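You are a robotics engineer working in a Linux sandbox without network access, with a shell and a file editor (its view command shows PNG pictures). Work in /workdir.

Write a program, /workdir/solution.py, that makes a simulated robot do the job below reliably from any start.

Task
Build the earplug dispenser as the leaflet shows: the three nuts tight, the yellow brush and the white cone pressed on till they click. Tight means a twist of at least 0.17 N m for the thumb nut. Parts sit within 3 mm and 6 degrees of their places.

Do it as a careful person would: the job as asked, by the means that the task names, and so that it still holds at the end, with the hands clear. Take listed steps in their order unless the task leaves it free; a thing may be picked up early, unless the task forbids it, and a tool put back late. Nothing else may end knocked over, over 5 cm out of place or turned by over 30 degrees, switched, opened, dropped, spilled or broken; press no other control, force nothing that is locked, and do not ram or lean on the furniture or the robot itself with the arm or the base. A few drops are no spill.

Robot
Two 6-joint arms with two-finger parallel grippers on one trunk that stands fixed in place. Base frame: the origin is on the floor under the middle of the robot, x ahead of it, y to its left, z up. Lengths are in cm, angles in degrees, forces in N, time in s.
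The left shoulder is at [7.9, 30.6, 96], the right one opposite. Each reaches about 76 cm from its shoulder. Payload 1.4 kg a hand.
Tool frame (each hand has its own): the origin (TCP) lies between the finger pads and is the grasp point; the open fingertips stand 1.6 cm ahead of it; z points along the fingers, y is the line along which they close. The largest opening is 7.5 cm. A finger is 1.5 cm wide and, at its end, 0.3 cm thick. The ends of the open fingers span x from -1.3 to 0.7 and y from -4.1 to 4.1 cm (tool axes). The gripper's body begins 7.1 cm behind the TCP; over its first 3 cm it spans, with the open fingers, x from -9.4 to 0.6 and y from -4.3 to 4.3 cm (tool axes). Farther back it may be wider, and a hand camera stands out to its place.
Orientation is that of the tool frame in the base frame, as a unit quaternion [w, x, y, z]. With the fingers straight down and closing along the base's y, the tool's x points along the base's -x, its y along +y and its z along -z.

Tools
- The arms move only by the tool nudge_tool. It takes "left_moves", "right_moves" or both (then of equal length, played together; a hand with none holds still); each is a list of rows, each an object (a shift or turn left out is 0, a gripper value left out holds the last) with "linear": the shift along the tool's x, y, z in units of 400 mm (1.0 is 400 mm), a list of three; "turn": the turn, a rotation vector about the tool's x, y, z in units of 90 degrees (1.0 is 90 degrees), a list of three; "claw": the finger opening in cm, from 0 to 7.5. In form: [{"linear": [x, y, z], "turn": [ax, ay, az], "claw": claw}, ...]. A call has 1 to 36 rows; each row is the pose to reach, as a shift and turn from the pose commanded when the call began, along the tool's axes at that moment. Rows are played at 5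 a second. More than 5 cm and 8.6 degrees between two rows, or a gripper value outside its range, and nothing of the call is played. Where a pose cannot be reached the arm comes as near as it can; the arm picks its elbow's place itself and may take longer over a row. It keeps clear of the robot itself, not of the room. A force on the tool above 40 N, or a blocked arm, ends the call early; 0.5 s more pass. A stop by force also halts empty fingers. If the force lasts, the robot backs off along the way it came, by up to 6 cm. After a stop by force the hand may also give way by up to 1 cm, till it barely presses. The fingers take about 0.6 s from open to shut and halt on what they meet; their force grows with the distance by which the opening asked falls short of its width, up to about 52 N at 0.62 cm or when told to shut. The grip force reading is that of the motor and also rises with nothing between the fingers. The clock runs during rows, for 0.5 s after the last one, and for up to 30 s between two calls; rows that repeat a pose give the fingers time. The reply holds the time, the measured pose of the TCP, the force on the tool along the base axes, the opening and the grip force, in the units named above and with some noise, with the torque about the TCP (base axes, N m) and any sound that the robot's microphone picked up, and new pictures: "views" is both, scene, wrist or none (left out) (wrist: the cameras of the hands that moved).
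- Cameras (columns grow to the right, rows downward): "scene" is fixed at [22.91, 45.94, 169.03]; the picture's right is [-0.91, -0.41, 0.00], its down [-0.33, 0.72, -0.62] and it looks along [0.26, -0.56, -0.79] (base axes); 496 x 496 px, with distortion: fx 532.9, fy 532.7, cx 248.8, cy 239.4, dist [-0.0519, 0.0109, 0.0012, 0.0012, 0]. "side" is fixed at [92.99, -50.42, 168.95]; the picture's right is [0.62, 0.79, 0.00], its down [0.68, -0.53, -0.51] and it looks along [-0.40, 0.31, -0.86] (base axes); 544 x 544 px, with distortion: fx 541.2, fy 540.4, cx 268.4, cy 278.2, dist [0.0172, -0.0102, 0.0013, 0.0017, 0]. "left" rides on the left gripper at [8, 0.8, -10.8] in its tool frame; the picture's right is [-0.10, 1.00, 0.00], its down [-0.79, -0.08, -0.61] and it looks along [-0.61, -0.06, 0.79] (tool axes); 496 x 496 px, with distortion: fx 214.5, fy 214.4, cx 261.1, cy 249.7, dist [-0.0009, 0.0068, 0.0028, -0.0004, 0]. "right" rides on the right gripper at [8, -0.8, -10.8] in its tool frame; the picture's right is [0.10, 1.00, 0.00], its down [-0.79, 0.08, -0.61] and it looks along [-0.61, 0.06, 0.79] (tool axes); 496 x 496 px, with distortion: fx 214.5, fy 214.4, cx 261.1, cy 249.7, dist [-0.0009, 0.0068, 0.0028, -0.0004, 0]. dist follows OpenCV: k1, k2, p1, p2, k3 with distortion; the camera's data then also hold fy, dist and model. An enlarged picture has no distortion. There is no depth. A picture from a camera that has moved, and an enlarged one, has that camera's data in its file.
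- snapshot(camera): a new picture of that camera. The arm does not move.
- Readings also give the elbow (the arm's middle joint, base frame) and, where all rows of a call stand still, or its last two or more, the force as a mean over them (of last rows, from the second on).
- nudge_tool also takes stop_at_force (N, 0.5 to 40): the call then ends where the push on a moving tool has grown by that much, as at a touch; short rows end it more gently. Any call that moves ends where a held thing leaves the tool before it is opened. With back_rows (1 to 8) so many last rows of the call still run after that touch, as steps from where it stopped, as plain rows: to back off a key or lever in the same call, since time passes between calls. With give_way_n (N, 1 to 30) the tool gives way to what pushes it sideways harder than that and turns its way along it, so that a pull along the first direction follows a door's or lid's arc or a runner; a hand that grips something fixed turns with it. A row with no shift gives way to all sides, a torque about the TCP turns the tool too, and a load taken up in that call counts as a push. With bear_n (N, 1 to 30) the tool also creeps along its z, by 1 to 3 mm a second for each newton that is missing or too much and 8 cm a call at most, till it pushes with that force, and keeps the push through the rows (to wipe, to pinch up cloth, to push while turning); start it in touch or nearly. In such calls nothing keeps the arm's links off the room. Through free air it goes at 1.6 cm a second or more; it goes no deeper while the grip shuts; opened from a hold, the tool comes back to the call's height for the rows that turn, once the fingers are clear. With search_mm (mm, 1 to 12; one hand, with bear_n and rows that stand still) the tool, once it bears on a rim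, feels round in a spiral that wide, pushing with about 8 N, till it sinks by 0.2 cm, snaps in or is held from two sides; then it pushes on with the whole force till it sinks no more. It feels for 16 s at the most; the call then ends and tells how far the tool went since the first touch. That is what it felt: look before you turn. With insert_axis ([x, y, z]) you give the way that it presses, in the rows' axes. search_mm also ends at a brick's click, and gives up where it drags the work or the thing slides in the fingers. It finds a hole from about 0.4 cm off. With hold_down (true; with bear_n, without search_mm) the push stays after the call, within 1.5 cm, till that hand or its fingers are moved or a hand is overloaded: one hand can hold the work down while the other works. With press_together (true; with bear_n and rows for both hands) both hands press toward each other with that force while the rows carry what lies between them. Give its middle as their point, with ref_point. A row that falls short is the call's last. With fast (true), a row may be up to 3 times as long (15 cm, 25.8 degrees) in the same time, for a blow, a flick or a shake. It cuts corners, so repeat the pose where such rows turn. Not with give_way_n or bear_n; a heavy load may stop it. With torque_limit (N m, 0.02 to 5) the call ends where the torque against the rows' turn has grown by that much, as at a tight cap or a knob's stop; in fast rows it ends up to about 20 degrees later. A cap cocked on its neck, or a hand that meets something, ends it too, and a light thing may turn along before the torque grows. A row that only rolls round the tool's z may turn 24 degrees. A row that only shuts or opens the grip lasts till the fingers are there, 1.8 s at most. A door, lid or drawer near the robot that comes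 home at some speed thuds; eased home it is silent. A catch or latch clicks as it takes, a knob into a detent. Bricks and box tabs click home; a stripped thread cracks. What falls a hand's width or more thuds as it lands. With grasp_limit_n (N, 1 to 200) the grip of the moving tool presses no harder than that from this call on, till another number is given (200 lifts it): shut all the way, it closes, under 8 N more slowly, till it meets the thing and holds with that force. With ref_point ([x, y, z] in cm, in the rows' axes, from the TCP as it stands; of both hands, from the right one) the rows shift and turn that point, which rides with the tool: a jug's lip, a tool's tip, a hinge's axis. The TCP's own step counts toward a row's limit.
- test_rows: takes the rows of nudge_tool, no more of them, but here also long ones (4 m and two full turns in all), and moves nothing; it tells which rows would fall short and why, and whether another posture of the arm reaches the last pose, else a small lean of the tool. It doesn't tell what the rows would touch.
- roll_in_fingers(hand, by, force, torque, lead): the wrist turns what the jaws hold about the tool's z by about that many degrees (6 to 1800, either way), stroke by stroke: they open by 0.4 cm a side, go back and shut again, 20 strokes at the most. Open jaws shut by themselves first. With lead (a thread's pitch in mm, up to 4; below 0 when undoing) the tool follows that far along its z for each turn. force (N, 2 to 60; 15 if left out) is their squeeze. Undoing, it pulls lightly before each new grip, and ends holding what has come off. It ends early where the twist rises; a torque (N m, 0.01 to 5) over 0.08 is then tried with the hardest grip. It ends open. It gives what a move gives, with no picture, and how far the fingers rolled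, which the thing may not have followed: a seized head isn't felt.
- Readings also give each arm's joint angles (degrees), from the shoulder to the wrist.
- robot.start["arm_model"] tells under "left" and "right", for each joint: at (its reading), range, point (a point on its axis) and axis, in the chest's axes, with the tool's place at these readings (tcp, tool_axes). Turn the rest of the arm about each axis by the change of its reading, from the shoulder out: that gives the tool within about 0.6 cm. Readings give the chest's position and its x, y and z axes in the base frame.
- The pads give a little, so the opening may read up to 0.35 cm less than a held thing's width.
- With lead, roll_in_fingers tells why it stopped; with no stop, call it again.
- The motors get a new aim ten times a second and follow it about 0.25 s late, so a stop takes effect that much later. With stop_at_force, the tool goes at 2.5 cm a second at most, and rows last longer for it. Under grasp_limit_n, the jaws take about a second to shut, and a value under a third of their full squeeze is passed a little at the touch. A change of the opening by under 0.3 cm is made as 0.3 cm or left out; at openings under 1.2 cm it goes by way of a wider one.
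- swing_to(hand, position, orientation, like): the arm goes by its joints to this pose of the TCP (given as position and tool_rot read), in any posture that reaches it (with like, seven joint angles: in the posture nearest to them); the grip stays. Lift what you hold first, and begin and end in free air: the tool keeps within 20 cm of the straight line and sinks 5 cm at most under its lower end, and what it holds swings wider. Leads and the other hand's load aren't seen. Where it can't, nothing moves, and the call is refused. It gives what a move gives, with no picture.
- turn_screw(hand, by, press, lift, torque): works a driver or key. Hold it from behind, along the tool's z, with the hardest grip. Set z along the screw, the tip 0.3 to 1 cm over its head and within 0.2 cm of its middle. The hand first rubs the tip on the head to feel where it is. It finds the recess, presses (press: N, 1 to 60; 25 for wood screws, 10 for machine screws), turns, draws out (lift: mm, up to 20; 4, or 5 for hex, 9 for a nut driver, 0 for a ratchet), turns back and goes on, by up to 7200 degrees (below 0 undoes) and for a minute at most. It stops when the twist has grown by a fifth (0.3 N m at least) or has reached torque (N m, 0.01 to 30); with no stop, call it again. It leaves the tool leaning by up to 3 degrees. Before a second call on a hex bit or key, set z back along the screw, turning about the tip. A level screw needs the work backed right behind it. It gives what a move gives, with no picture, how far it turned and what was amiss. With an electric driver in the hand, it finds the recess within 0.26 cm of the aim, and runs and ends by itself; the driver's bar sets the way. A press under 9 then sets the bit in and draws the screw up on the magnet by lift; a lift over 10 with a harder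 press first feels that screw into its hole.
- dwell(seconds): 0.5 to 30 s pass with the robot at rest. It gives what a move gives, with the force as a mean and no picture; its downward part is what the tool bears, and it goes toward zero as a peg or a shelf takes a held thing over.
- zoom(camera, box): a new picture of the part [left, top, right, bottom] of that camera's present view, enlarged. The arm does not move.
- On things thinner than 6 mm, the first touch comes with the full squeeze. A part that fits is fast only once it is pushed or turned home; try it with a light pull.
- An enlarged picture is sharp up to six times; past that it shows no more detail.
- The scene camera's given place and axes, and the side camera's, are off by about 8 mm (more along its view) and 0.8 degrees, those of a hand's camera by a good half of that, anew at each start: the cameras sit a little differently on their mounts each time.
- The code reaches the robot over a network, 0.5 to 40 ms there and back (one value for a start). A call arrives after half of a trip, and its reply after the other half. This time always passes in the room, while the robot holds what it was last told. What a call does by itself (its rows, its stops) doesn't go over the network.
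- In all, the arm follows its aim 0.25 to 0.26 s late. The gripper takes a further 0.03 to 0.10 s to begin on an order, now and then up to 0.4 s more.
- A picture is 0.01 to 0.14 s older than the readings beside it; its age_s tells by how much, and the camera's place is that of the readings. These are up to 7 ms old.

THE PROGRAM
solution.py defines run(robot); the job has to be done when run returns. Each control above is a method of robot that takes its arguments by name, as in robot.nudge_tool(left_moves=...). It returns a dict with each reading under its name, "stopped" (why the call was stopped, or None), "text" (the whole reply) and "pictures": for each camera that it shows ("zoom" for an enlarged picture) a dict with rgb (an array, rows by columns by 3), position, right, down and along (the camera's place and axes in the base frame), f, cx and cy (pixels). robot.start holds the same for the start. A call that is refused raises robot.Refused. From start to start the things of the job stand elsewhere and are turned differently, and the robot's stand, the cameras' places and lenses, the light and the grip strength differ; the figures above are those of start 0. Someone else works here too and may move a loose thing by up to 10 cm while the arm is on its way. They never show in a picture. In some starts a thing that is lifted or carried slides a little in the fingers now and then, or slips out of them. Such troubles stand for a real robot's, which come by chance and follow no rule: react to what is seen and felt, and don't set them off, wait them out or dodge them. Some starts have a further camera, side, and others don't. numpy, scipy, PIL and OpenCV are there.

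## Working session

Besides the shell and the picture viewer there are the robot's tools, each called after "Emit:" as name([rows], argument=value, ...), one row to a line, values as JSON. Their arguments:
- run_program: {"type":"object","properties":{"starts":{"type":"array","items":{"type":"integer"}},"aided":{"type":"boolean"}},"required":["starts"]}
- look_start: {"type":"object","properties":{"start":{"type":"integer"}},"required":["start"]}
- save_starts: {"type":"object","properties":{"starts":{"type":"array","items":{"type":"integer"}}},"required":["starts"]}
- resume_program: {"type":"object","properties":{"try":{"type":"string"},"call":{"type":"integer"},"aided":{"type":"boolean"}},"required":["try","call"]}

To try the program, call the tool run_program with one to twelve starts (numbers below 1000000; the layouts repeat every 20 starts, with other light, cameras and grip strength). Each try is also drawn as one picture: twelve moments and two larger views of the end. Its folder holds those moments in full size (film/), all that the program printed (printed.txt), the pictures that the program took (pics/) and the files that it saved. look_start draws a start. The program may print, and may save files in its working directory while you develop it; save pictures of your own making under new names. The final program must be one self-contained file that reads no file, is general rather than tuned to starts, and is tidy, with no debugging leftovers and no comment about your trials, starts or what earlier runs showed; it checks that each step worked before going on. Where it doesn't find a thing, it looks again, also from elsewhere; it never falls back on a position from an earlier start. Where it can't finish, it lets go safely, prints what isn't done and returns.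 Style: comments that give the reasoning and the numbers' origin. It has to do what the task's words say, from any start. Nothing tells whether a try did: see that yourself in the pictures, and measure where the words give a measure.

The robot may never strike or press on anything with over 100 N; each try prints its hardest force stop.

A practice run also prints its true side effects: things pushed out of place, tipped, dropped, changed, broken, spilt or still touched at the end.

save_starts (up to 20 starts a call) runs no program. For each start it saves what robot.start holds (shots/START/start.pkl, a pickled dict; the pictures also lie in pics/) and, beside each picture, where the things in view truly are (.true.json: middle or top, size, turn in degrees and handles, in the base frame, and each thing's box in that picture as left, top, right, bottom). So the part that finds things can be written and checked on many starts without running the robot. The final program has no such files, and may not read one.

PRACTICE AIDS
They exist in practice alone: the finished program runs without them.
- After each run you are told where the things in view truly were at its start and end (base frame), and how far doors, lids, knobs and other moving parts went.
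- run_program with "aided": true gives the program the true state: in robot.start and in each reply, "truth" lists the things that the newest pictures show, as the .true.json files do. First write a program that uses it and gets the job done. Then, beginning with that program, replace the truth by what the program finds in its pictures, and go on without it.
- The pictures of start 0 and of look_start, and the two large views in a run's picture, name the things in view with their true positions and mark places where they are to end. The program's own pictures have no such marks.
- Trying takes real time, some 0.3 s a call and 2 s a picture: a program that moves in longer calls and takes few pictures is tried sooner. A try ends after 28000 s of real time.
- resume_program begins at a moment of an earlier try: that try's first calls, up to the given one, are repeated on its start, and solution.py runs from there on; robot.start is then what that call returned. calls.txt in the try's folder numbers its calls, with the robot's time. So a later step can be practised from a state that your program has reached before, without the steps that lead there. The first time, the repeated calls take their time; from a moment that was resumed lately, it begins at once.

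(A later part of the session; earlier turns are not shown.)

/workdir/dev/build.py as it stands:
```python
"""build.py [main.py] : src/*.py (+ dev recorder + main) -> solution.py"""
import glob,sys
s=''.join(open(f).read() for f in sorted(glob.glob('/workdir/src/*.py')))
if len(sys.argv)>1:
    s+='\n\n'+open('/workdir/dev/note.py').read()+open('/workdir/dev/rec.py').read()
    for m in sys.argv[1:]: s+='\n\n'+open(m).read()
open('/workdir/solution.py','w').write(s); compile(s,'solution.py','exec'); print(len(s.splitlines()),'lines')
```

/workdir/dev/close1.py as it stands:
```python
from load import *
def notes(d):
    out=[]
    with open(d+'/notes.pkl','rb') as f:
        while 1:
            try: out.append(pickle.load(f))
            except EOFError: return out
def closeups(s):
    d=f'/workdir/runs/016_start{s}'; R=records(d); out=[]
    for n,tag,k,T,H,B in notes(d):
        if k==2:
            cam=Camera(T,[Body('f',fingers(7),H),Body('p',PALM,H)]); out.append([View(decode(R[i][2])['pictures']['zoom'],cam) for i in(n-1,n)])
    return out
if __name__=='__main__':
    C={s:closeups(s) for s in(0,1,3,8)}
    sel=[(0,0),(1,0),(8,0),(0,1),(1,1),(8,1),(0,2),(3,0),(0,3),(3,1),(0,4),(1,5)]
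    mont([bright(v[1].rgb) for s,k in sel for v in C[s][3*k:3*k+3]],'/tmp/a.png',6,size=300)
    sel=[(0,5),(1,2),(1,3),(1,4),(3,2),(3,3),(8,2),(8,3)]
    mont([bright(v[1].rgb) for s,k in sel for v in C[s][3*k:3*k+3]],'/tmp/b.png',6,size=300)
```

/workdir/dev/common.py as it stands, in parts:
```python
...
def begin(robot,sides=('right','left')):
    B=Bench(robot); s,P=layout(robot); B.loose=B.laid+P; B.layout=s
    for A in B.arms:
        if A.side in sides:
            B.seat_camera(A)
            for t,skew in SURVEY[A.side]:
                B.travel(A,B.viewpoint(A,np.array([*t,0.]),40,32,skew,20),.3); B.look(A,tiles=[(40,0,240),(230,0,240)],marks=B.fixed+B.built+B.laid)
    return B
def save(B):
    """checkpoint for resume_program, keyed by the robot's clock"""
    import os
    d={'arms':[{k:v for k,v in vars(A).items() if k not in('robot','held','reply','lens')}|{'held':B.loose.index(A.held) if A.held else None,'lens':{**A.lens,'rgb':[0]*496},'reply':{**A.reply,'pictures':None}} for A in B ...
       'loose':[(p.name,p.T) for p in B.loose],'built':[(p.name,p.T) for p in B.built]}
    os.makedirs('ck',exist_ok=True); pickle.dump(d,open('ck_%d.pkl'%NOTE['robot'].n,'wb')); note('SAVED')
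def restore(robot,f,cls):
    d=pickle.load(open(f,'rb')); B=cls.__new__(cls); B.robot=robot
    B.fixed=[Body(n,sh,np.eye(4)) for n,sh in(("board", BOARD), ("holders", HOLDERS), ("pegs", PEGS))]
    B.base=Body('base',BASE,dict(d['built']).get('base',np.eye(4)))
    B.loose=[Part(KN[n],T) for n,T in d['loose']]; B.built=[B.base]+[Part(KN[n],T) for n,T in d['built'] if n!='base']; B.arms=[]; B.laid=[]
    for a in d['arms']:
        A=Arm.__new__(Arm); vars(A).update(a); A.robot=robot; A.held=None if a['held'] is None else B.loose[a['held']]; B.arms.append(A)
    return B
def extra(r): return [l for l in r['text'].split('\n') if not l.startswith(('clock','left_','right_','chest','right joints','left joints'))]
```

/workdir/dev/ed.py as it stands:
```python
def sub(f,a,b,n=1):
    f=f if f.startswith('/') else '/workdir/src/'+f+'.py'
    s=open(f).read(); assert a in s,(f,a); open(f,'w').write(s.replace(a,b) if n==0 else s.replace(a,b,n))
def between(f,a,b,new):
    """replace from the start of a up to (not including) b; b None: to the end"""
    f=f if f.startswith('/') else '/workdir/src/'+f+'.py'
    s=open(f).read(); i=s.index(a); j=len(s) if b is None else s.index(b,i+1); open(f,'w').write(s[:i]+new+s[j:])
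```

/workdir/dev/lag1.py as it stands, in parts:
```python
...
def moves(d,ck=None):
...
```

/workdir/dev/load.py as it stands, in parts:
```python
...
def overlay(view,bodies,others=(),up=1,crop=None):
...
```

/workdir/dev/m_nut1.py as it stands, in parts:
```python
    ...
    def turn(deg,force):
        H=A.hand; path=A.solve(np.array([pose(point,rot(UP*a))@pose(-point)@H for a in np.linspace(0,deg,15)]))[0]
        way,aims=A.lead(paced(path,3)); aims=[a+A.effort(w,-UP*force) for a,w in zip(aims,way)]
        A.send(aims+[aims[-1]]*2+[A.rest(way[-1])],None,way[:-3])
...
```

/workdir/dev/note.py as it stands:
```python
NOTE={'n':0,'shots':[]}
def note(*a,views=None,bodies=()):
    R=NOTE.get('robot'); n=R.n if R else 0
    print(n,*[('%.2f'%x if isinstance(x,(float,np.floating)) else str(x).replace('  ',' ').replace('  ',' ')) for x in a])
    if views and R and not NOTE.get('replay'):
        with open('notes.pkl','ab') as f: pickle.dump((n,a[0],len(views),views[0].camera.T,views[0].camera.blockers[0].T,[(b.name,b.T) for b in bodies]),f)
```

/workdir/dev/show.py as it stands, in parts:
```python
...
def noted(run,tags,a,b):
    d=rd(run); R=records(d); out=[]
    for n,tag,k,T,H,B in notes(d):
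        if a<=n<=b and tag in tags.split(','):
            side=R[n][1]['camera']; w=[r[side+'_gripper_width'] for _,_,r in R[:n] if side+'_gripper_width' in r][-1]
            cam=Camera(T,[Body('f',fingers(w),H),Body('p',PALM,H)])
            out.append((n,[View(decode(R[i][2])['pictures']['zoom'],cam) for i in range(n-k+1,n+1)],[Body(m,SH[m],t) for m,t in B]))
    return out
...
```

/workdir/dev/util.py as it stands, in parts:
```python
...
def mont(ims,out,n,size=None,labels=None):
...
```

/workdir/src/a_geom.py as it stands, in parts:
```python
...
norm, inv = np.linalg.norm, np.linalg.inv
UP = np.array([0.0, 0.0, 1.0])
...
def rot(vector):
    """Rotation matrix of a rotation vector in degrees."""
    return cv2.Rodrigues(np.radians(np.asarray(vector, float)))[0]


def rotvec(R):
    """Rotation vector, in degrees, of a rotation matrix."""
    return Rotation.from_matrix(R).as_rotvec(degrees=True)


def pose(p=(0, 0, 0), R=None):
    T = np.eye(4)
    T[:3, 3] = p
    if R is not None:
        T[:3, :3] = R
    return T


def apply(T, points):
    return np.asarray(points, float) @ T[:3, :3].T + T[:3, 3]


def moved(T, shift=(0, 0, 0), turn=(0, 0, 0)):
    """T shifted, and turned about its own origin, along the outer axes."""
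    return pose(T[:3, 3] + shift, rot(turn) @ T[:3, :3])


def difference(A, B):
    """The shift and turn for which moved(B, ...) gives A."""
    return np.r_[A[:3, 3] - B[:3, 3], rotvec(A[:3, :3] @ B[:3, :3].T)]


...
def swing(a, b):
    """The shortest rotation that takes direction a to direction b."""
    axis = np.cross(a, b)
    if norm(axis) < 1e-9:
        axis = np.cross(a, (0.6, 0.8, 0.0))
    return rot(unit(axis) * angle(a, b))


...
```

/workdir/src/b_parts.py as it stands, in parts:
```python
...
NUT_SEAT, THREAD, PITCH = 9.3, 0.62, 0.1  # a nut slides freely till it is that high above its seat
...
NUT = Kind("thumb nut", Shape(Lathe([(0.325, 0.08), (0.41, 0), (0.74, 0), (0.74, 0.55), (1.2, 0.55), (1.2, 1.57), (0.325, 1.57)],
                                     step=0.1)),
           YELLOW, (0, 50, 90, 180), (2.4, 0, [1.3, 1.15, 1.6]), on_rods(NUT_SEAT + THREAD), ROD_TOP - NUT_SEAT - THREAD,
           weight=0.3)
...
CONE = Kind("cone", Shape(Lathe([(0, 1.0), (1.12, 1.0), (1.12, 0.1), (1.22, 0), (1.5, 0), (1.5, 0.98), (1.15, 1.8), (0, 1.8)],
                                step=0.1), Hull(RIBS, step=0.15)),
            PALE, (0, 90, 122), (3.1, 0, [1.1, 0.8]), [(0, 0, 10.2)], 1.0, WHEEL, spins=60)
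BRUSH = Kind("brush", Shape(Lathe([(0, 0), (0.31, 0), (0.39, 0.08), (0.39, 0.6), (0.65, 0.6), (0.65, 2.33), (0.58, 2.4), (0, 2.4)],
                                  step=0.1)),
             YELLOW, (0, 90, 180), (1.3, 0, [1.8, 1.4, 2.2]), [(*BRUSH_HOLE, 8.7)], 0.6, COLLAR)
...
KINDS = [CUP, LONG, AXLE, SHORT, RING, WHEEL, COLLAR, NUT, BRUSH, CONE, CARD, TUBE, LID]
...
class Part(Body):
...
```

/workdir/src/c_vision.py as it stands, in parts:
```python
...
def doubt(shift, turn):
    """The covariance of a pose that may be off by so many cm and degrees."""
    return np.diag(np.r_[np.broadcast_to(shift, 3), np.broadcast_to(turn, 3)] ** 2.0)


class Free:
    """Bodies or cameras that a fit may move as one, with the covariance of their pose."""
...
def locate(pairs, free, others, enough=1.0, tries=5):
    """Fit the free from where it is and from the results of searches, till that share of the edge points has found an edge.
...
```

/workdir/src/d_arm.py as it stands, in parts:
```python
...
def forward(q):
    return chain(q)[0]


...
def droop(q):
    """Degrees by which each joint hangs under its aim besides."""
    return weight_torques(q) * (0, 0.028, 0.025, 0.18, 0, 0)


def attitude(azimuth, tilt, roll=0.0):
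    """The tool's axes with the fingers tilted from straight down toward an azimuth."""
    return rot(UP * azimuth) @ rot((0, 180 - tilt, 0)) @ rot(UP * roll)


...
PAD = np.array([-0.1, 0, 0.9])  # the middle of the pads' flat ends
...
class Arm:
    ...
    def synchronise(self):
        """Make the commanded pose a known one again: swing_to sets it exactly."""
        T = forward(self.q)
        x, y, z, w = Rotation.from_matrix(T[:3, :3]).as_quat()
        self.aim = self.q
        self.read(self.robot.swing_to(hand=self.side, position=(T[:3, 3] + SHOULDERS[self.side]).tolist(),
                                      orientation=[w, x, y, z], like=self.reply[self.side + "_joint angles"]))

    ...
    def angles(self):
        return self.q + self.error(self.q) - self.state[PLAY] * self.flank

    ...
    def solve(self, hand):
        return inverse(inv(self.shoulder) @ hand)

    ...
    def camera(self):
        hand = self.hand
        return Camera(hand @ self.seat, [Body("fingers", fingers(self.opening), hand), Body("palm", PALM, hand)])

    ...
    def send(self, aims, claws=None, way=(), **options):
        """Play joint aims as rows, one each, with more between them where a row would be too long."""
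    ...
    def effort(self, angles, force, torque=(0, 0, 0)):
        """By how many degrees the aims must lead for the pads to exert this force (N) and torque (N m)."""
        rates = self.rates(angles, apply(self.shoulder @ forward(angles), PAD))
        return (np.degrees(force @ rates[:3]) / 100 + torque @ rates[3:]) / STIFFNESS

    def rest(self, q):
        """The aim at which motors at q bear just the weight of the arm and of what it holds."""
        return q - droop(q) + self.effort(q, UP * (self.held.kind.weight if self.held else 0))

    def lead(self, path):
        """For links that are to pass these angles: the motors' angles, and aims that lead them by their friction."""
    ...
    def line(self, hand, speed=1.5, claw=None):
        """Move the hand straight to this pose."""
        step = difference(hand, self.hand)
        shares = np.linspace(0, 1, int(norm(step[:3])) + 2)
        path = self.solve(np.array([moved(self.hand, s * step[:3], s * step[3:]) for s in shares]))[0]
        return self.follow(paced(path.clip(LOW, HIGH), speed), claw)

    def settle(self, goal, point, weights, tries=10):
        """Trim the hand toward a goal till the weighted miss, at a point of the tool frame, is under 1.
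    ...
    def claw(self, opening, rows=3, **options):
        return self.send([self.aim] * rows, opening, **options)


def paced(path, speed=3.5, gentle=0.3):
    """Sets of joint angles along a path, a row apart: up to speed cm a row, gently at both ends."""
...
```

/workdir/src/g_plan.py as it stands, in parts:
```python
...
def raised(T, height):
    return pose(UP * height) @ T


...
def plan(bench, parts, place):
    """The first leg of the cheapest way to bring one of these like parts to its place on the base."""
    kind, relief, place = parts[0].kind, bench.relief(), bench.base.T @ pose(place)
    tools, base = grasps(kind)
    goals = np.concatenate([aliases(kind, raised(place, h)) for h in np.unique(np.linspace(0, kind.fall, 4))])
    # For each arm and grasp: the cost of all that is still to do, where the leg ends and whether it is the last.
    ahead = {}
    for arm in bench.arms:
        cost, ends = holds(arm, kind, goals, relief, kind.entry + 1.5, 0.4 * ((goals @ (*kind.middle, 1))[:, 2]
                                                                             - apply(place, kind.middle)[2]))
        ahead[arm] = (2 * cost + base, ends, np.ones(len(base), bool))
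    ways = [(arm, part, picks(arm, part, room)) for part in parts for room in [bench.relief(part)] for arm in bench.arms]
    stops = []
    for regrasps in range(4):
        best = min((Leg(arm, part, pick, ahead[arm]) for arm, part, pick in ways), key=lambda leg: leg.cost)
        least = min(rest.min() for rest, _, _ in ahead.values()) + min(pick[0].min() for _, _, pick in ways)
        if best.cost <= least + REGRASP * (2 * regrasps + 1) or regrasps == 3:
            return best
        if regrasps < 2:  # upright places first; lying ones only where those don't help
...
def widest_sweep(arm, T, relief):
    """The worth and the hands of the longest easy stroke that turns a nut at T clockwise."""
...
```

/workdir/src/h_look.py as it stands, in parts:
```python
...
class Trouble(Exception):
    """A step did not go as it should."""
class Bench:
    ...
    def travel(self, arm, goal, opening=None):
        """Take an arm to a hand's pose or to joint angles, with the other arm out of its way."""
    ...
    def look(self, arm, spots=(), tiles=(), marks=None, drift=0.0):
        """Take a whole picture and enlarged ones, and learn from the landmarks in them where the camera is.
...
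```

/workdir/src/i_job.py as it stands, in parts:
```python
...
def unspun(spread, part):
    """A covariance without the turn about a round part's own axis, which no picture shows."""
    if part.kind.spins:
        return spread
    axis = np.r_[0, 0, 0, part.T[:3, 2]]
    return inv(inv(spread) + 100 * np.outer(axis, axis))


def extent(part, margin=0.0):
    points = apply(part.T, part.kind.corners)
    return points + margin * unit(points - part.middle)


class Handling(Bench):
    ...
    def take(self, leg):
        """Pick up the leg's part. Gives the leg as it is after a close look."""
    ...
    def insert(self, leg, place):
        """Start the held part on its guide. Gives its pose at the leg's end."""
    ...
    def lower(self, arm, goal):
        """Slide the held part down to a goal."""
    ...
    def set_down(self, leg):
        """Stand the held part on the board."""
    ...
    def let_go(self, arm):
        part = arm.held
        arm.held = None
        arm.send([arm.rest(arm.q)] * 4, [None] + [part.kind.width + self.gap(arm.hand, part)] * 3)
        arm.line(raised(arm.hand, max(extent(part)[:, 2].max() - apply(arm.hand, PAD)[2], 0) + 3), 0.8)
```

```bash
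cd /workdir/dev
cat > ../src/j_build.py <<'E'


# ---------------------------------------------------------------- fastening

TIGHT = 0.33  # N m: about twice what the task asks, since the reading is good to some hundredths only
SEATED = np.diag(1 / np.array([0.3, 0.3, 0.25, 3, 3, 8]))  # how well the open fingers must stand round a nut


class Fastening(Handling):
    """Screwing nuts down and pressing clips home."""

    def nut_height(self, arm, nut, sweep):
        """Look at a nut on its rod. Gives its height above its seat."""
        seat = inv(self.base.T) @ nut.T
        self.travel(arm, raised(self.base.T @ sweep[len(sweep) // 2], seat[2, 3] - NUT_SEAT + 2), 4.4)
        views = self.look(arm, [extent(nut, 1)], drift=0.2)
        seen = Part(NUT, nut.T)
        share = locate([(views[1], seen)], Free([seen], doubt((0.04, 0.04, 0.2), 0.5)),
                       [body for body in self.bodies if body is not nut], tries=2)
        note("nut", share, seen.T[2, 3], difference(self.base.T, np.eye(4)), views=views, bodies=[seen])
        if share < 0.3:
            raise Trouble("a nut is not on its rod")
        nut.T[2, 3] = seen.T[2, 3]
        return max(nut.T[2, 3] - NUT_SEAT, 0)

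    def turns(self, arm, nut, degrees):
        """Joint angles that centre the jaws on a nut and carry them round it, clockwise, by each of these angles."""
        hand, axis = arm.hand, pose(nut.middle)
        hand = moved(hand, hand[:3, 1] * (hand[:3, 1] @ (nut.middle - hand[:3, 3])))
        return arm.solve(np.array([axis @ pose(R=rot(-UP * a)) @ inv(axis) @ hand for a in degrees]))[0]

    def tighten(self, arm, nut, span, idle):
        """One stroke in small steps with the hardest grip. Tells whether the nut is tight.

        A seated nut takes about 0.015 N m more for each degree. idle is what the torque reads as a free nut turns."""
        arm.claw(0, 1, grasp_limit_n=200)
        done, twists = 0, [0, 0, 0]
        path = self.turns(arm, nut, range(span + 1))
        while done < span and abs(arm.opening - NUT.width) < 0.4:
            step = min(15 if twists[-1] < 0.06 else 8 if twists[-1] < 0.17 else 4, span - done)
            way, aims = arm.lead(path[done + step:done:-4][::-1])
            twists.append(arm.send(aims, None, way)[arm.side + "_wrist_torque"][2] - idle)
            done += step
            if twists[-1] > TIGHT and twists[-2] > TIGHT - 0.1:
                break
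        note("tighten", done, np.array(twists[3:]), arm.opening)
        arm.send([arm.rest(arm.q)])
        return min(twists[-2:]) > TIGHT - 0.1

    def screw_down(self, nut):
        """Run a nut down its thread with light strokes, which slip where it seats, and tighten it."""
        seat = moved(nut.T, UP * (NUT_SEAT - nut.T[2, 3]))
        relief = self.relief(nut)
        arm, (worth, sweep) = max(((arm, widest_sweep(arm, seat, relief)) for arm in self.arms), key=lambda way: way[1][0])
        sweep, span = inv(self.base.T) @ sweep, 5 * (len(sweep) - 1)
        readings, snug, unseen = [0.08], False, np.inf
        for _ in range(int(2 * 360 * THREAD / PITCH / span)):
            back = sweep[::-1]
            if unseen > 6:
                height, unseen, back = self.nut_height(arm, nut, sweep), 0, sweep[len(sweep) // 2::-1]
            # On the way back the fingertips stay beside the nut's head, but over the collar's wall.
            first = raised(self.base.T @ sweep[0], height)
            path = arm.solve(np.r_[raised(self.base.T @ back, max(height, 0.6)), [first]])[0]
            way, aims = arm.lead(paced(np.r_[[arm.angles], path], 4.1))
            arm.send([arm.aim] + aims + [aims[-1]] * 2 + [arm.rest(way[-1])],
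                     [max(arm.opening, 3.1)] * 3 + [4] * (len(aims) - 3) + [3.3] * 4, way[:-4], grasp_limit_n=200)
            unseen += 1
            if arm.settle(first, PAD, SEATED, 3) > 2.2:
                unseen = np.inf
            elif snug or height < 0.01:
                if self.tighten(arm, nut, span, np.median(readings)):
                    arm.claw(3.1, 1)
                    if self.nut_height(arm, nut, sweep) > 0.2:
                        raise Trouble("a nut jams above its seat")
                    nut.T[2, 3] = NUT_SEAT
                    return
                snug = False
            else:
                count = span // 8 + 1
                way, aims = arm.lead(self.turns(arm, nut, span * np.r_[np.arange(0.5, count), count] / count))
                reply = arm.send([arm.aim] + aims, NUT.width - 0.2, way)
                readings.append(reply[arm.side + "_wrist_torque"][2])
                note("stroke", height, arm.opening, reply[arm.side + "_grip_force"], readings[-1])
                snug = height < 0.12 and readings[-1] > np.median(readings) + 0.055
                if reply[arm.side + "_grip_force"] > 4:
                    height = max(height - PITCH * span / 360, 0)
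                    nut.T[2, 3] = NUT_SEAT + height
                else:
                    unseen = np.inf
            if unseen > 6:
                arm.claw(3.1, 1)
        raise Trouble("a nut does not get tight")

    def press_home(self, arm):
        """Press the held part straight down, ever harder, till it clicks. Push fits take 24 N at most."""
        clicked = False
        for force in (10, 16, 22, 28, 33):
            aim = arm.rest(arm.q) + arm.effort(arm.q, -force * UP)
            reply = arm.send(np.linspace(arm.aim, aim, 4)[[1, 2, 3, 3]])
            note("press", force, arm.held.T[:3, 3], reply[arm.side + "_ft_force"], extra(reply))
            clicked = "click" in reply["text"]
            if clicked or reply["stopped"]:
                break
        arm.send(np.linspace(arm.aim, arm.rest(arm.q), 5)[1:])
        return clicked

    def confirm(self, arm, part, place):
        """Check by a look that a part which was let go sits at its place, and count it as built."""
        kind, axis = part.kind, part.T[:3, 2]
        spin = rotvec(self.base.T[:3, :3].T @ part.T[:3, :3])[2]
        R = self.base.T[:3, :3] @ rot(UP * (kind.spins * round(spin / kind.spins) if kind.keyed else spin))
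        home = part.T = pose(apply(self.base.T, place), R)
        views = self.look(arm, [extent(part, 0.7)], marks=self.built)
        free = Free([part], unspun(doubt((0.1, 0.1, 0.2 + kind.fall / 2), 2.5 / kind.size), part), pose(part.middle))
        share = locate(list(product(views, [part])), free, self.bodies, tries=3)
        miss = part.middle - apply(home, kind.middle)
        note("confirm", kind.name, share, miss, difference(part.T, home)[3:], views=views, bodies=self.bodies)
        if share < 0.3 or norm(miss[:2]) > 0.45 or miss[2] > (0.4 if kind is NUT else 0.2):
            raise Trouble(f"the {kind.name} does not sit at its place")
        part.T = home
        self.loose.remove(part)
        self.built.append(part)

    def carry(self, leg, place):
        """Do one leg. Tells whether its part is now at its place."""
        leg = self.take(leg)
        arm, part = leg.arm, leg.part
        if not leg.last:
            self.set_down(leg)
            self.let_go(arm)
            part.T = leg.goal
            return False
        goal = self.insert(leg, place)
        if part.kind in (BRUSH, CONE):
            self.press_home(arm)
        else:
            self.lower(arm, goal)
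        self.let_go(arm)
        self.confirm(arm, part, place)
        return True
E
python - <<'E'
from ed import *
sub('j_build',"kind, axis = part.kind, part.T[:3, 2]","kind = part.kind")
sub('g_plan',"        ahead[arm] = (2 * cost + base,","        if kind in (BRUSH, CONE):  # the steeper the fingers, the less a hard push bends the wrist\n            cost += 3 * (1 + tools[:, 2, 2])\n        ahead[arm] = (2 * cost + base,")
E
cat >> common.py <<'E'
def snap(B):
    for b in B.built[1:]:
        pl=min(b.kind.places,key=lambda p:norm(b.middle-p)); R=swing(b.T[:3,2],UP*np.sign(b.T[2,2]))@b.T[:3,:3]; b.T=pose(pl+b.kind.middle-R@b.kind.middle,R)
def steps(B,kinds,screw=True):
    for k in kinds:
        for pl in k.places:
            pl=np.array(pl,float)
            for i in range(4):
                L=plan(B,[p for p in B.loose if p.kind is k],pl); note('LEG',k.name,L.arm.side,L.cost,L.last,max(a.reply['clock'] for a in B.arms))
                if B.carry(L,pl): break
            if k is NUT and screw: B.screw_down(L.part)
            save(B)
E
cat > m_try2.py <<'E'
def main(robot):
    B=restore(robot,'/workdir/runs/017_start8/ck_443.pkl',Fastening); snap(B)
    for k in KINDS[8:]:
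        try: steps(B,[k])
        except Trouble as e:
            note('TROUBLE',e)
            if any(A.held for A in B.arms): raise
E
cd ..; python dev/build.py dev/common.py dev/m_try2.py
```

```text
1942 lines
```

Emit:
resume_program(try="017_start8", call=443, aided=true)

```text
start 8: the program ran to its end; ended at 1047 s after 219 calls; force stops 0; side effects: dispenser sign is still touched; picture: runs/023_start8/film.png
truly, at the start (base frame, cm): catch cup middle [46.5, 3.0, 76.4], turned -90.0 degrees; long sleeve middle [60.1, 31.1, 76.2], turned -108.0 degrees; long sleeve middle [50.6, 31.5, 76.2], turned -86.0 degrees; long sleeve middle [40.0, 17.7, 76.2], turned 73.0 degrees; axle plate middle [62.6, 7.0, 77.1], turned -90.0 degrees; glide ring middle [54.0, 20.5, 76.2], turned -90.0 degrees; dosing wheel middle [65.0, 20.0, 77.5], turned -90.0 degrees; short sleeve middle [50.5, -25.5, 76.6], turned -90.0 degrees; short sleeve middle [50.5, -30.5, 76.6], turned -90.0 degrees; short sleeve middle [50.5, -35.5, 76.6], turned -90.0 degrees; collar plate middle [62.6, -30.5, 76.0], turned -90.0 degrees; hopper tube middle [69.8, -44.5, 79.1], turned -90.0 degrees; hopper lid middle [55.0, -44.5, 76.6], turned -90.0 degrees; sign card middle [45.0, -6.5, 77.2], turned -90.0 degrees; thumb nut middle [42.3, -21.4, 75.9], turned -150.0 degrees; thumb nut middle [43.6, -28.7, 75.9], turned -13.0 degrees
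truly, at the end (base frame, cm): catch cup middle [58.2, -12.1, 77.2], turned -111.0 degrees; long sleeve middle [58.8, -5.8, 78.1], turned -138.0 degrees; long sleeve middle [58.8, -18.2, 78.1], turned -150.0 degrees; long sleeve middle [67.6, -12.1, 78.1], turned 32.0 degrees; axle plate middle [62.6, -12.1, 82.3], turned -90.0 degrees; dosing wheel middle [61.0, -12.1, 83.9], turned -92.0 degrees; short sleeve middle [67.6, -12.1, 82.4], turned -80.0 degrees; short sleeve middle [58.8, -5.9, 82.4], turned -64.0 degrees; short sleeve middle [58.8, -18.3, 82.4], turned -75.0 degrees; collar plate middle [62.5, -12.1, 84.7], turned -90.0 degrees; hopper tube middle [69.8, -44.5, 79.1], turned -90.0 degrees; hopper lid middle [55.0, -44.5, 76.6], turned -90.0 degrees; sign card middle [53.1, -6.3, 80.1], turned -90.0 degrees; thumb nut middle [42.3, -21.4, 75.9], turned -150.0 degrees; thumb nut middle [43.6, -28.7, 75.9], turned -13.0 degrees; thumb nut middle [44.8, -35.5, 75.9], turned -90.0 degrees
Traceback (most recent call last):
  File "solution.py", line 1887, in run
    try: msg = main(R) or ''
               ~~~~^^^
  File "solution.py", line 1939, in main
    try: steps(B,[k])
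         ~~~~~^^^^^^^
  File "solution.py", line 1931, in steps
    if B.carry(L,pl): break
       ~~~~~~~^^^^^^
  File "solution.py", line 1851, in carry
    goal = self.insert(leg, place)
  File "solution.py", line 1693, in insert
    raise Trouble(f"the {kind.name} would not go in")
<run_path>.Trouble: the card would not go in
 real 897 {'nudge_tool': (171, 810), 'zoom': (46, 59), 'swing_to': (2, 8)}
```

```bash
cd /workdir; rm -rf runs/*/pics; cut -c1-210 runs/023_start8/log.txt | grep -v "settle 0"
```

```text
0 LEG brush right 7.95 True 686.90
3 look right 0.63 0.63 1.55 [ 0.06 -0. 0.03 0.07 -0.19 -0.08]
3 refit brush 0.59 [-15.89 -4.94 0.02] 0.00
6 look right 0.55 0.57 1.92 [-0.01 -0.05 -0.05 -0.03 0. -0.11]
6 refit brush 0.66 [-15.67 -4.87 0.07] 0.02
11 settle 3 0.92
12 took brush right 1.12 53.10 [-0.09 -0.03 -0.05 -0.25 -0.03 -0.2 ]
16 look right 0.56 0.55 2.22 [-0.07 0.03 0.02 -0.1 -0.1 -0.01]
16 held brush 0.55 0.50 -0.13 [-0.08 -0.01 -0.09] [ 0.28 3.89 -0.27]
19 settle 2 0.76
21 look right 0.54 0.53 3.02 [-0.01 0.12 -0.06 -0.15 -0.08 -0.22]
21 held brush 0.59 0.57 -0.11 [-0.09 -0. -0.09] [ 0.3 2.57 -0.28]
31 settle 10 1.83
31 sink [0.13 0.06 0.47] [-0.3, -0.5, -0.3]
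32 sink [ 0. 0.04 -0.06] [1.6, -0.1, 0.2]
33 sink [-0.06 -0.02 -0.24] [-3.5, -1.4, 0.9]
34 sink [-0.02 -0.02 -0.3 ] [-2.5, -1.2, 2.4]
35 sink [-0.02 -0.04 -0.33] [-3.0, -0.3, 2.3]
36 sink [-0.01 -0.03 -0.35] [-1.4, -0.9, 2.7]
37 sink [ 0.07 -0.01 -0.5 ] [-0.8, -1.0, 1.5]
39 look right 0.50 0.49 3.24 [ 0.08 -0.01 0.11 -0.08 -0.17 -0.05]
39 held brush 0.49 0.50 -0.13 [-0.07 0. -0.08] [ 0.68 4.12 -0.66]
39 engaged [ 0.24 -0.03 -0.39]
40 press 10 [ 1.25 -2.47 8.54] [4.3, 1.5, 7.7] []
42 press 16 [ 1.6 -2.41 8.88] [-0.1, -0.4, 3.4] ['stops so far: 1', 'stopped in row 4 (right hand): the arm was blocked; the commanded pose is now the measured one']
47 look right 0.57 0.57 2.54 [-0.05 0.05 -0.08 -0.08 0.07 0.04]
47 confirm brush 0.66 [ 0.06 -0.02 0.09] [-0.94 -1.23 -0. ]
47 SAVED
47 LEG cone right 2.39 True 759.50
50 look right 0.66 0.69 1.81 [ 0.05 0.01 -0. 0.03 -0.2 -0.19]
50 refit cone 0.62 [-17.07 -35.32 -0.03] 0.03
53 look right 0.71 0.71 2.11 [-0.05 0.01 -0.04 0.11 0.08 -0.26]
53 refit cone 0.67 [-17.12 -35.3 0.02] 0.02
57 settle 2 0.44
58 took cone right 2.87 53.60 [ 0.03 0.07 -0.02 0.14 -0.1 0.05]
62 look right 0.54 0.53 2.82 [-0.03 0.07 -0.04 -0.2 -0.1 0.21]
62 held cone 0.60 0.55 0.22 [-0.17 -0. 0.08] [ 0.17 0.25 -0.12]
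64 settle 1 1.03
66 look right 0.53 0.52 1.54 [-0.06 0.04 -0.02 -0.03 0.03 0.13]
66 held cone 0.57 0.51 0.25 [-0.18 -0. 0.1 ] [ 0.12 0.25 -0.1 ]
68 settle 2 0.98
68 sink [0.04 0.06 0.63] [1.6, 0.4, 0.9]
69 sink [-0.07 0. -0.23] [-0.8, -0.2, 0.3]
70 sink [-0.12 -0.01 -0.41] [-3.1, -1.5, 1.7]
71 sink [-0.1 -0.04 -0.43] [-0.7, 0.0, 2.5]
73 look right 0.56 0.54 4.10 [ 0.09 0.05 0.1 -0.07 -0.25 -0.18]
73 held cone 0.58 0.54 0.13 [-0.12 0. 0.03] [-0.08 0.25 0.1 ]
73 engaged [-0.08 -0.02 -0.25]
76 look right 0.54 0.53 2.49 [-0.05 -0.03 -0.08 -0.07 0.15 0.09]
76 held cone 0.57 0.52 0.23 [-0.18 -0. 0.08] [ 0. -1.22 -0.02]
82 settle 6 1.27
82 sink [-0.17 0.04 0.55] [0.0, 0.3, -0.1]
83 sink [-0.21 0.07 -0.04] [-1.7, 0.4, 0.0]
84 sink [-0.26 0.03 -0.16] [-3.5, -2.0, 2.2]
85 sink [-0.22 0.01 -0.17] [-3.4, -0.9, 2.8]
86 sink [-0.18 -0.05 -0.25] [-3.9, -2.9, 1.9]
87 sink [-0.12 -0.03 -0.32] [-1.5, -0.9, 2.9]
88 sink [-0.1 -0.02 -0.36] [-3.4, -2.0, 1.4]
92 look right 0.53 0.52 1.18 [ 0.02 0.02 -0.02 -0.05 -0.06 -0.04]
92 held cone 0.57 0.51 0.20 [-0.16 -0. 0.07] [ 0.13 -1.25 -0.09]
93 settle 1 0.99
93 sink [0.22 0.07 0.58] [-0.6, -0.4, -0.8]
94 sink [ 0.09 -0.04 -0.86] [-3.2, -0.3, -1.1]
96 look right 0.56 0.54 1.08 [-0.02 0.03 0. -0.03 -0.04 0.02]
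96 held cone 0.55 0.51 0.22 [-0.17 -0. 0.08] [ 0.04 -0.9 -0.01]
96 engaged [ 0.06 -0.01 -0.84]
97 press 10 [-0.17 -0.23 9.98] [2.4, 1.3, 7.5] ['stops so far: 1']
99 press 16 [ 0.15 -0.16 10.32] [0.2, -0.6, 2.5] ['stops so far: 2', 'stopped in row 4 (right hand): the arm was blocked; the commanded pose is now the measured one']
104 look right 0.54 0.52 1.22 [-0.01 0.04 0.01 -0.01 -0.04 0.12]
104 confirm cone 0.49 [0.04 0.02 0.11] [-0.35 -0.02 0.15]
104 SAVED
104 LEG card left 2.47 True 850.20
108 look left 0.53 0.47 2.13 [-0.07 -0.03 0.03 -0.03 0.03 -0.27]
108 refit card 0.54 [-15.73 5.17 0. ] 0.06
111 look left 0.50 0.52 5.66 [ 0.19 0.12 -0.16 0.06 -0.02 0.08]
111 refit card 0.76 [-16.03 5.35 -0.05] 0.13
118 settle 5 1.21
119 took card left 0.20 53.40 [-0.04 0.03 -0.08 -0.28 0.36 0.4 ]
123 look left 0.57 0.55 2.55 [-0.02 -0.06 -0.05 -0.13 -0.12 0.36]
123 held card 0.68 0.62 0.06 [-0.11 -0.02 0. ] [ 0.15 -0.08 0.21]
130 settle 6 1.44
132 look left 0.56 0.56 0.89 [ 0.03 0.03 0. 0.01 -0.04 0.09]
132 held card 0.63 0.58 0.08 [-0.12 -0.02 0.02] [ 0.14 -0.2 0.15]
135 settle 3 1.10
135 sink [ 0.15 -0.09 0.62] [2.8, -0.4, 0.1]
136 sink [-0.13 -0.05 -0.13] [-1.2, 0.5, 1.2]
137 sink [-0.09 0.05 -0.27] [-2.6, 0.7, 3.6]
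138 sink [-0.01 0.08 -0.28] [-0.5, -0.8, 4.4]
139 sink [-0.02 0.08 -0.27] [-1.2, 1.1, 4.8]
140 sink [-0.01 0.06 -0.28] [-4.2, 1.8, 4.3]
141 sink [-0.01 0.05 -0.27] [-3.0, 1.4, 3.5]
145 look left 0.58 0.57 0.94 [ 0.04 0.02 -0.02 -0. -0.05 -0.04]
145 held card 0.62 0.58 0.06 [-0.11 -0.02 0.01] [ 0.15 -0.1 0.17]
155 settle 10 1.32
155 sink [0.07 0.13 0.3 ] [4.8, -2.1, 0.1]
156 sink [-0.24 -0.04 -0.1 ] [1.9, -0.7, 0.6]
157 sink [-0.24 -0.02 -0.28] [2.3, -0.4, 3.9]
158 sink [-0.1 0.11 -0.3 ] [-1.6, 0.4, 4.8]
159 sink [-0.14 0.01 -0.29] [-4.2, 0.8, 4.6]
160 sink [-0.08 0.05 -0.26] [-3.3, 2.9, 4.7]
161 sink [-0.05 0.05 -0.24] [-1.6, 1.1, 4.3]
165 look left 0.57 0.54 2.19 [ 0.1 0.12 0. 0.11 -0.17 0.02]
165 held card 0.63 0.58 0.06 [-0.12 -0.02 -0. ] [ 0.16 -0.34 0.2 ]
176 settle 10 3.25
176 sink [ 0.23 -0.15 0.91] [4.0, -1.6, -0.5]
177 sink [-0.02 -0.06 0.25] [1.0, -1.0, -0.5]
178 sink [-0.28 0.01 -0.06] [0.4, -0.9, 0.4]
179 sink [-0.34 0.01 -0.23] [-0.4, 1.0, 3.6]
180 sink [-0.25 0.05 -0.22] [1.0, -0.8, 5.4]
181 sink [-0.17 0.14 -0.29] [-2.1, 1.0, 3.7]
182 sink [-0.13 0.08 -0.28] [0.4, 0.2, 5.2]
186 look left 0.60 0.59 1.61 [-0.01 -0.06 -0.04 -0.07 -0.11 0.11]
186 held card 0.63 0.58 0.06 [-0.12 -0.02 0. ] [0.14 0.04 0.33]
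196 settle 10 3.13
196 sink [0.13 0.43 0.32] [4.0, -1.6, -0.9]
197 sink [ 0.04 0.57 -0.14] [-3.8, 1.7, 0.8]
200 look left 0.58 0.57 1.39 [ 0.04 -0.04 -0. 0.04 -0.11 -0.16]
200 held card 0.67 0.62 0.06 [-0.1 -0.02 0. ] [0.14 0.35 0.21]
211 settle 10 3.42
211 sink [0.32 0.1 0.81] [-1.0, 0.0, 0.0]
212 sink [ 0.06 0.33 -0.17] [-0.3, -0.1, 1.2]
213 sink [-0.06 0.22 -0.26] [-0.4, 0.8, 4.1]
214 sink [-0.01 0.25 -0.26] [0.6, 1.0, 4.8]
215 sink [-0.02 0.26 -0.26] [-0.2, 0.6, 4.9]
216 sink [-0.09 0.16 -0.25] [0.7, 0.2, 5.7]
217 sink [-0.08 0.16 -0.26] [-0.7, 0.9, 4.8]
219 TROUBLE the card would not go in
Traceback (most recent call last):
  File "solution.py", line 1887, in run
    try: msg = main(R) or ''
               ~~~~^^^
  File "solution.py", line 1939, in main
    try: steps(B,[k])
         ~~~~~^^^^^^^
  File "solution.py", line 1931, in steps
    if B.carry(L,pl): break
       ~~~~~~~^^^^^^
  File "solution.py", line 1851, in carry
    goal = self.insert(leg, place)
  File "solution.py", line 1693, in insert
    raise Trouble(f"the {kind.name} would not go in")
<run_path>.Trouble: the card would not go in
```

```bash
cd /workdir/dev; cat > /tmp/t.py <<'E'
import sys; sys.path.insert(0,'/workdir/dev')
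from show import *
from lag1 import moves
N=noted('023/8','held,confirm,refit',0,300); I=[];L=[]
for n,V,B in N:
    if n in(21,39,47,66,96,104,111,132,165): I.append(overlay(V[-1],B,V[-1].camera.blockers)); L.append(n)
mont(I,'/tmp/a.png',3,labels=L)
for m in moves('/workdir/runs/023_start8','/workdir/runs/017_start8/ck_443.pkl'):
    if m['i'] in(40,41): print(m['i'],m['q0'],'\n',m['aims']-m['q0'],[difference(forward(a),forward(m['q0'])) for a in m['aims'][-2:]],m['q1']-m['q0'],m['r']['clock'])
    if 166<=m['i']<=176: print(m['i'],m['beyond'].round(1),m['aims'][0]-m['aims'][-1],m['aims'][-1]+droop(m['q0'])-m['q0'],m['q1']-m['q0'])
E
python /tmp/t.py
```

```text
40 [17.43 42.91 -8.72  9.4  -9.09 11.9 ] 
 [[-0.02  2.61  0.77  3.73  0.39 -0.04]
 [ 0.    3.15  1.7   6.13  0.59 -0.07]
 [ 0.02  3.7   2.63  8.53  0.78 -0.1 ]
 [ 0.02  3.7   2.63  8.53  0.78 -0.1 ]] [array([-5.23, -1.4 , -6.81, -3.94, 14.35,  0.59]), array([-5.23, -1.4 , -6.81, -3.94, 14.35,  0.59])] [-0.16  0.14  0.29  0.14  0.09 -0.  ] 751.7
41 [17.27 43.05 -8.44  9.54 -9.   11.9 ] 
 [[ 0.13  4.42  2.99 10.14  0.87 -0.12]
 [ 0.08  5.27  3.64 11.9   1.06 -0.14]
 [ 0.03  6.12  4.29 13.65  1.24 -0.16]
 [ 0.03  6.12  4.29 13.65  1.24 -0.16]] [array([ -9.03,  -2.42, -10.24,  -6.24,  23.28,   0.86]), array([ -9.03,  -2.42, -10.24,  -6.24,  23.28,   0.86])] [-0.01 -0.08  0.05 -0.83 -0.08  0.01] 753.5
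166 -3.5 [-0.2   0.22  3.07 -3.18  0.52 -0.9 ] [-0.41  2.46 -5.06  5.36  0.54  2.09] [-0.36  1.63 -3.04  4.19  0.68  2.  ]
167 -3.8 [ 0.   -0.    0.   -1.26 -0.   -0.82] [ 0.   -0.04 -0.03 -1.1  -0.05 -0.73] [ 0.11 -0.03  0.38 -1.72  0.   -0.6 ]
168 -3.9 [-0.    0.   -0.   -0.   -1.03 -0.82] [ 0.   -0.04 -0.02 -0.06 -0.57 -0.45] [-0.01 -0.01  0.52 -0.08 -0.01 -0.31]
169 -4.0 [ 0.    0.   -0.    0.   -1.03  0.82] [ 0.   -0.04 -0.02 -0.06 -0.88  1.74] [ 0.07  0.    0.59 -0.01 -0.29  1.6 ]
170 -4.1 [ 0.   -2.29 -0.   -1.26 -1.03 -0.82] [ 0.   -0.3  -0.03 -1.26 -0.54 -1.88] [-0.13 -0.79  0.94 -1.99  0.02 -1.5 ]
171 -4.3 [ 0.   -0.    0.   -0.    1.03 -0.82] [ 0.   -0.04 -0.02 -0.06  0.21 -0.39] [-0.05 -0.03  0.53 -0.06  0.28 -0.41]
172 -4.4 [ 0.   -2.28 -0.   -1.27  1.03 -0.82] [ 0.   -0.25 -0.03 -0.76  0.36 -1.09] [ 0.09 -0.14  0.06 -0.54  0.5  -0.69]
173 -4.4 [ 0.    0.    0.   -0.   -1.03  0.82] [ 0.   -0.04 -0.02 -0.06 -0.87  1.14] [ 0.06 -0.    0.09 -0.01 -0.5   1.1 ]
174 -4.4 [-0.    0.    0.    0.   -1.03  0.82] [ 0.   -0.04 -0.02 -0.06 -0.8   0.76] [ 0.03 -0.03  0.5   0.02 -0.21  0.9 ]
175 -4.5 [-0.    0.    0.   -1.27  0.   -0.82] [ 0.   -0.04 -0.03 -1.48 -0.05 -3.57] [ 0.01  0.01  0.29 -2.21  0.01 -3.4 ]
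176 -4.6 [ 0.   -2.28 -0.    0.    1.03 -0.82] [ 0.   -0.23 -0.03 -0.06  0.21 -1.9 ] [ 0.06 -0.81  0.35  0.02  0.28 -1.61]
```

View /tmp/a.png

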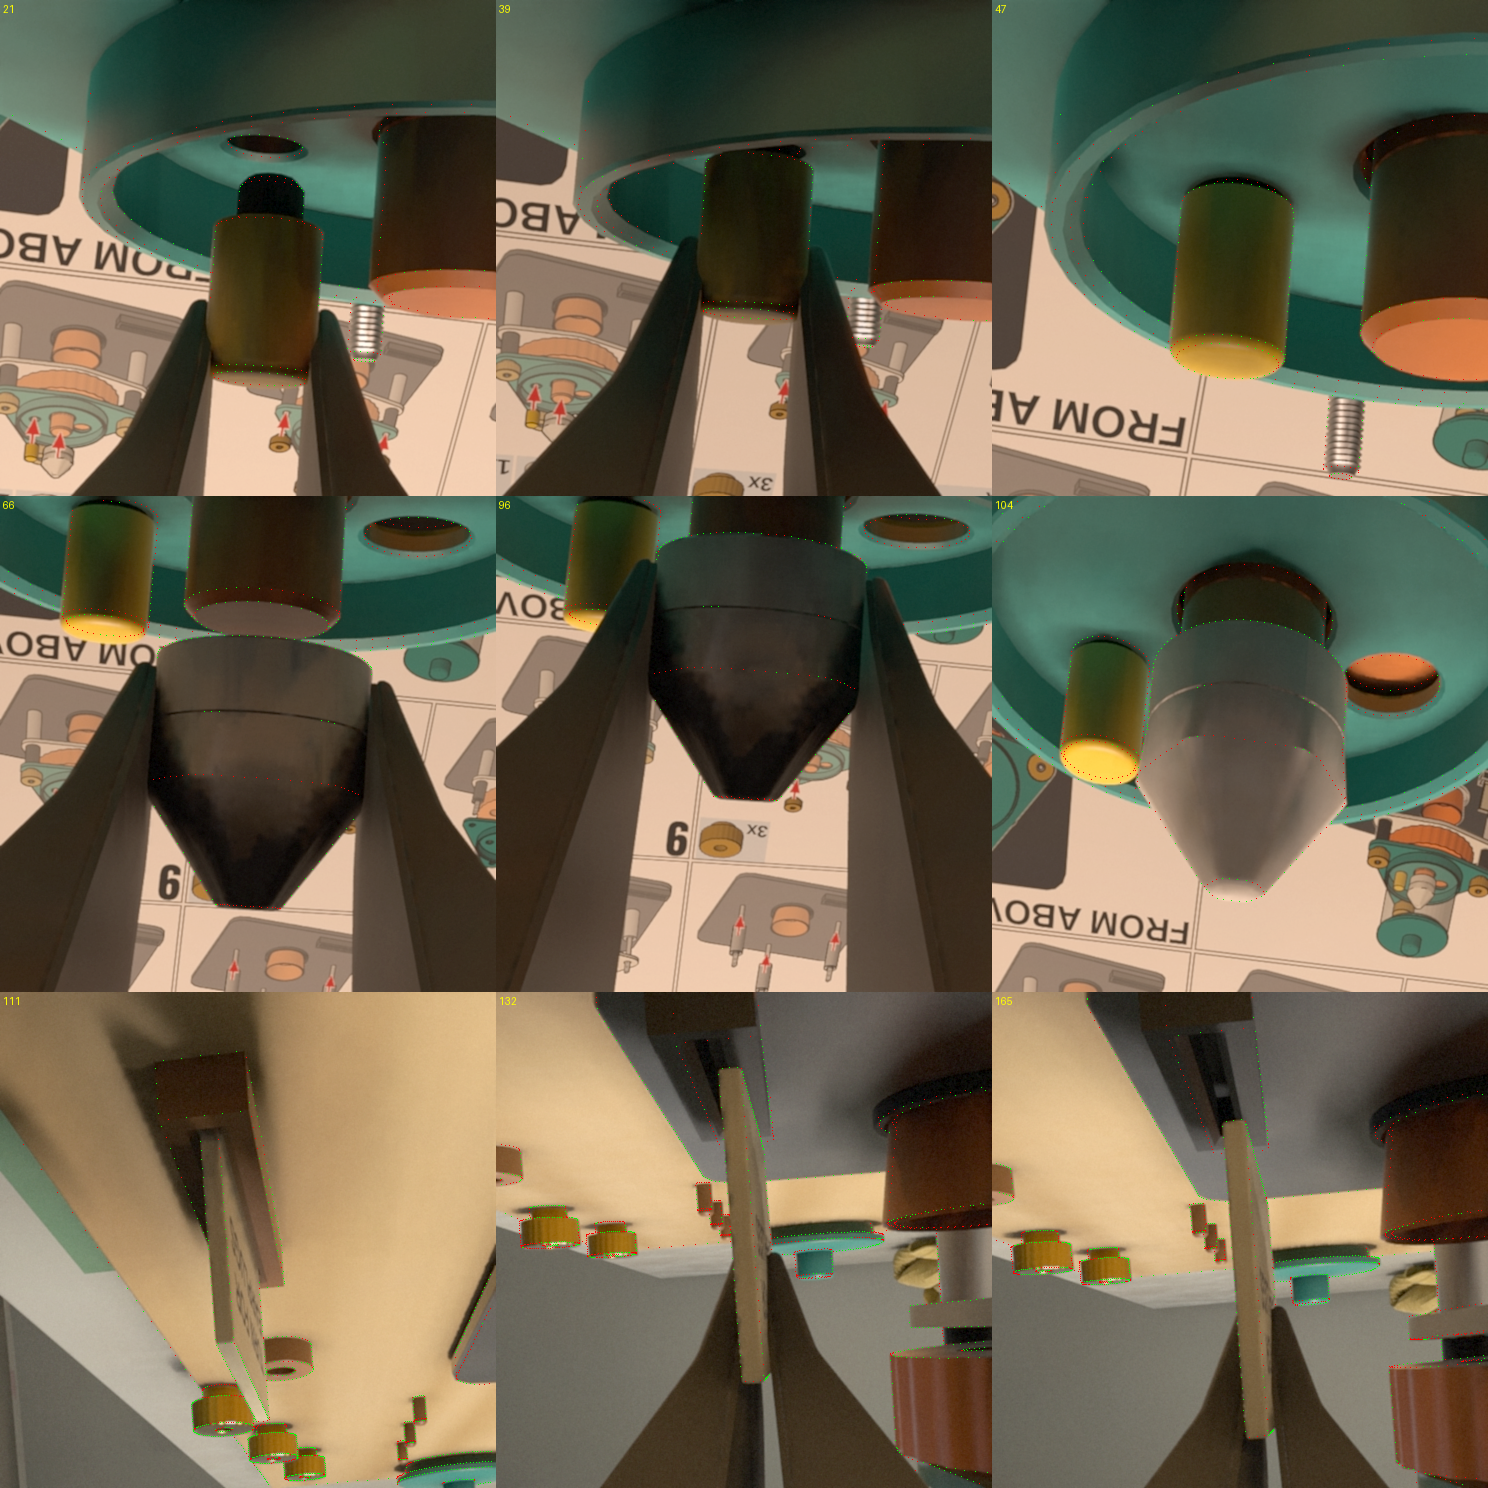

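```bash
cd /workdir/dev; cat > m_press.py <<'E'
def main(robot):
    B=begin(robot,('right',)); A=B.arms[0]
    def touch(p,tilt):
        R=attitude(15,tilt); H=pose(np.array(p)-R@(0,0,1.6),R); B.travel(A,raised(H,1.5),1.0); A.line(raised(H,-.1),.5)
    def show(tag,r,aim):
        note(tag,r['right_ft_force'],'dq',aim-A.q,'dx %.1f'%norm(difference(forward(aim),forward(A.q))[:3]),A.hand[:3,3],r['clock'],extra(r))
    def ramp(tag,forces,**o):
        for f in forces:
            aim=A.rest(A.q)+A.effort(A.q,-f*UP); r=A.send(np.linspace(A.aim,aim,4)[[1,2,3,3]],**o); show(f'{tag} {f}',r,aim)
            if r['stopped']: break
        A.send(np.linspace(A.aim,A.rest(A.q),5)[1:]); A.synchronise()
    touch((-6,-3,.8),12); ramp('steep',(6,10,13,16,19,22,26,30))
    P=(2,0,.8)
    touch(P,42); ramp('flat',(6,10,12,14,16,19,22))
    touch(P,42); ramp('give',(6,12,16,20,25),give_way_n=30)
    touch(P,42)
    for f in(16,22,28):
        a0=A.rest(A.q)+A.effort(A.q,-4*UP); aim=A.rest(A.q)+A.effort(A.q,-f*UP); r=A.send(np.linspace(a0,aim,4)[[0,1,2,3,3,2,1,0]]); show(f'pulse {f}',r,aim)
    touch(P,42)
    for f in(10,16,22,26):
        aim=A.rest(A.q)+A.effort(A.q,-f*UP); r=A.send(np.linspace(A.aim,aim,4)[[1,2,3,3,3,3]],bear_n=f,insert_axis=(-forward(A.aim)[2,:3]).tolist()); show(f'bear {f}',r,aim)
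    A.synchronise(); A.line(raised(A.hand,3))
E
cd ..; python dev/build.py dev/common.py dev/m_press.py; tail -3 runs/023_start8/calls.txt | cut -c1-150
```

```text
1957 lines
660 1042.3 s nudge_tool
661 1045.1 s nudge_tool
662 1047.2 s nudge_tool
```

Emit:
run_program(starts=[8], aided=true)

```text
start 8: the program ran to its end; ended at 106 s after 67 calls; force stops 0; side effects: none; picture: runs/024_start8/film.png
truly, at the start (base frame, cm): catch cup middle [46.5, 3.0, 76.4], turned -90.0 degrees; long sleeve middle [60.1, 31.1, 76.2], turned -108.0 degrees; long sleeve middle [50.6, 31.5, 76.2], turned -86.0 degrees; long sleeve middle [40.0, 17.7, 76.2], turned 73.0 degrees; axle plate middle [62.6, 7.0, 77.1], turned -90.0 degrees; glide ring middle [54.0, 20.5, 76.2], turned -90.0 degrees; dosing wheel middle [65.0, 20.0, 77.5], turned -90.0 degrees; short sleeve middle [50.5, -25.5, 76.6], turned -90.0 degrees; short sleeve middle [50.5, -30.5, 76.6], turned -90.0 degrees; short sleeve middle [50.5, -35.5, 76.6], turned -90.0 degrees; collar plate middle [62.6, -30.5, 76.0], turned -90.0 degrees; hopper tube middle [69.8, -44.5, 79.1], turned -90.0 degrees; hopper lid middle [55.0, -44.5, 76.6], turned -90.0 degrees; sign card middle [45.0, -6.5, 77.2], turned -90.0 degrees; thumb nut middle [42.3, -21.4, 75.9], turned -150.0 degrees; thumb nut middle [43.6, -28.7, 75.9], turned -13.0 degrees
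truly, at the end (base frame, cm): catch cup middle [46.5, 3.0, 76.4], turned -90.0 degrees; long sleeve middle [60.1, 31.1, 76.2], turned -108.0 degrees; long sleeve middle [50.6, 31.5, 76.2], turned -86.0 degrees; long sleeve middle [40.0, 17.7, 76.2], turned 73.0 degrees; axle plate middle [62.6, 7.0, 77.1], turned -90.0 degrees; glide ring middle [54.0, 20.5, 76.2], turned -90.0 degrees; dosing wheel middle [65.0, 20.0, 77.5], turned -90.0 degrees; short sleeve middle [50.5, -25.5, 76.6], turned -90.0 degrees; short sleeve middle [50.5, -30.5, 76.6], turned -90.0 degrees; short sleeve middle [50.5, -35.5, 76.6], turned -90.0 degrees; collar plate middle [62.6, -30.5, 76.0], turned -90.0 degrees; hopper tube middle [69.8, -44.5, 79.1], turned -90.0 degrees; hopper lid middle [55.0, -44.5, 76.6], turned -90.0 degrees; sign card middle [45.0, -6.5, 77.2], turned -90.0 degrees; thumb nut middle [42.3, -21.4, 75.9], turned -150.0 degrees; thumb nut middle [43.6, -28.7, 75.9], turned -13.0 degrees
 real 239 {'zoom': (14, 15), 'swing_to': (11, 22), 'nudge_tool': (42, 200)}
```

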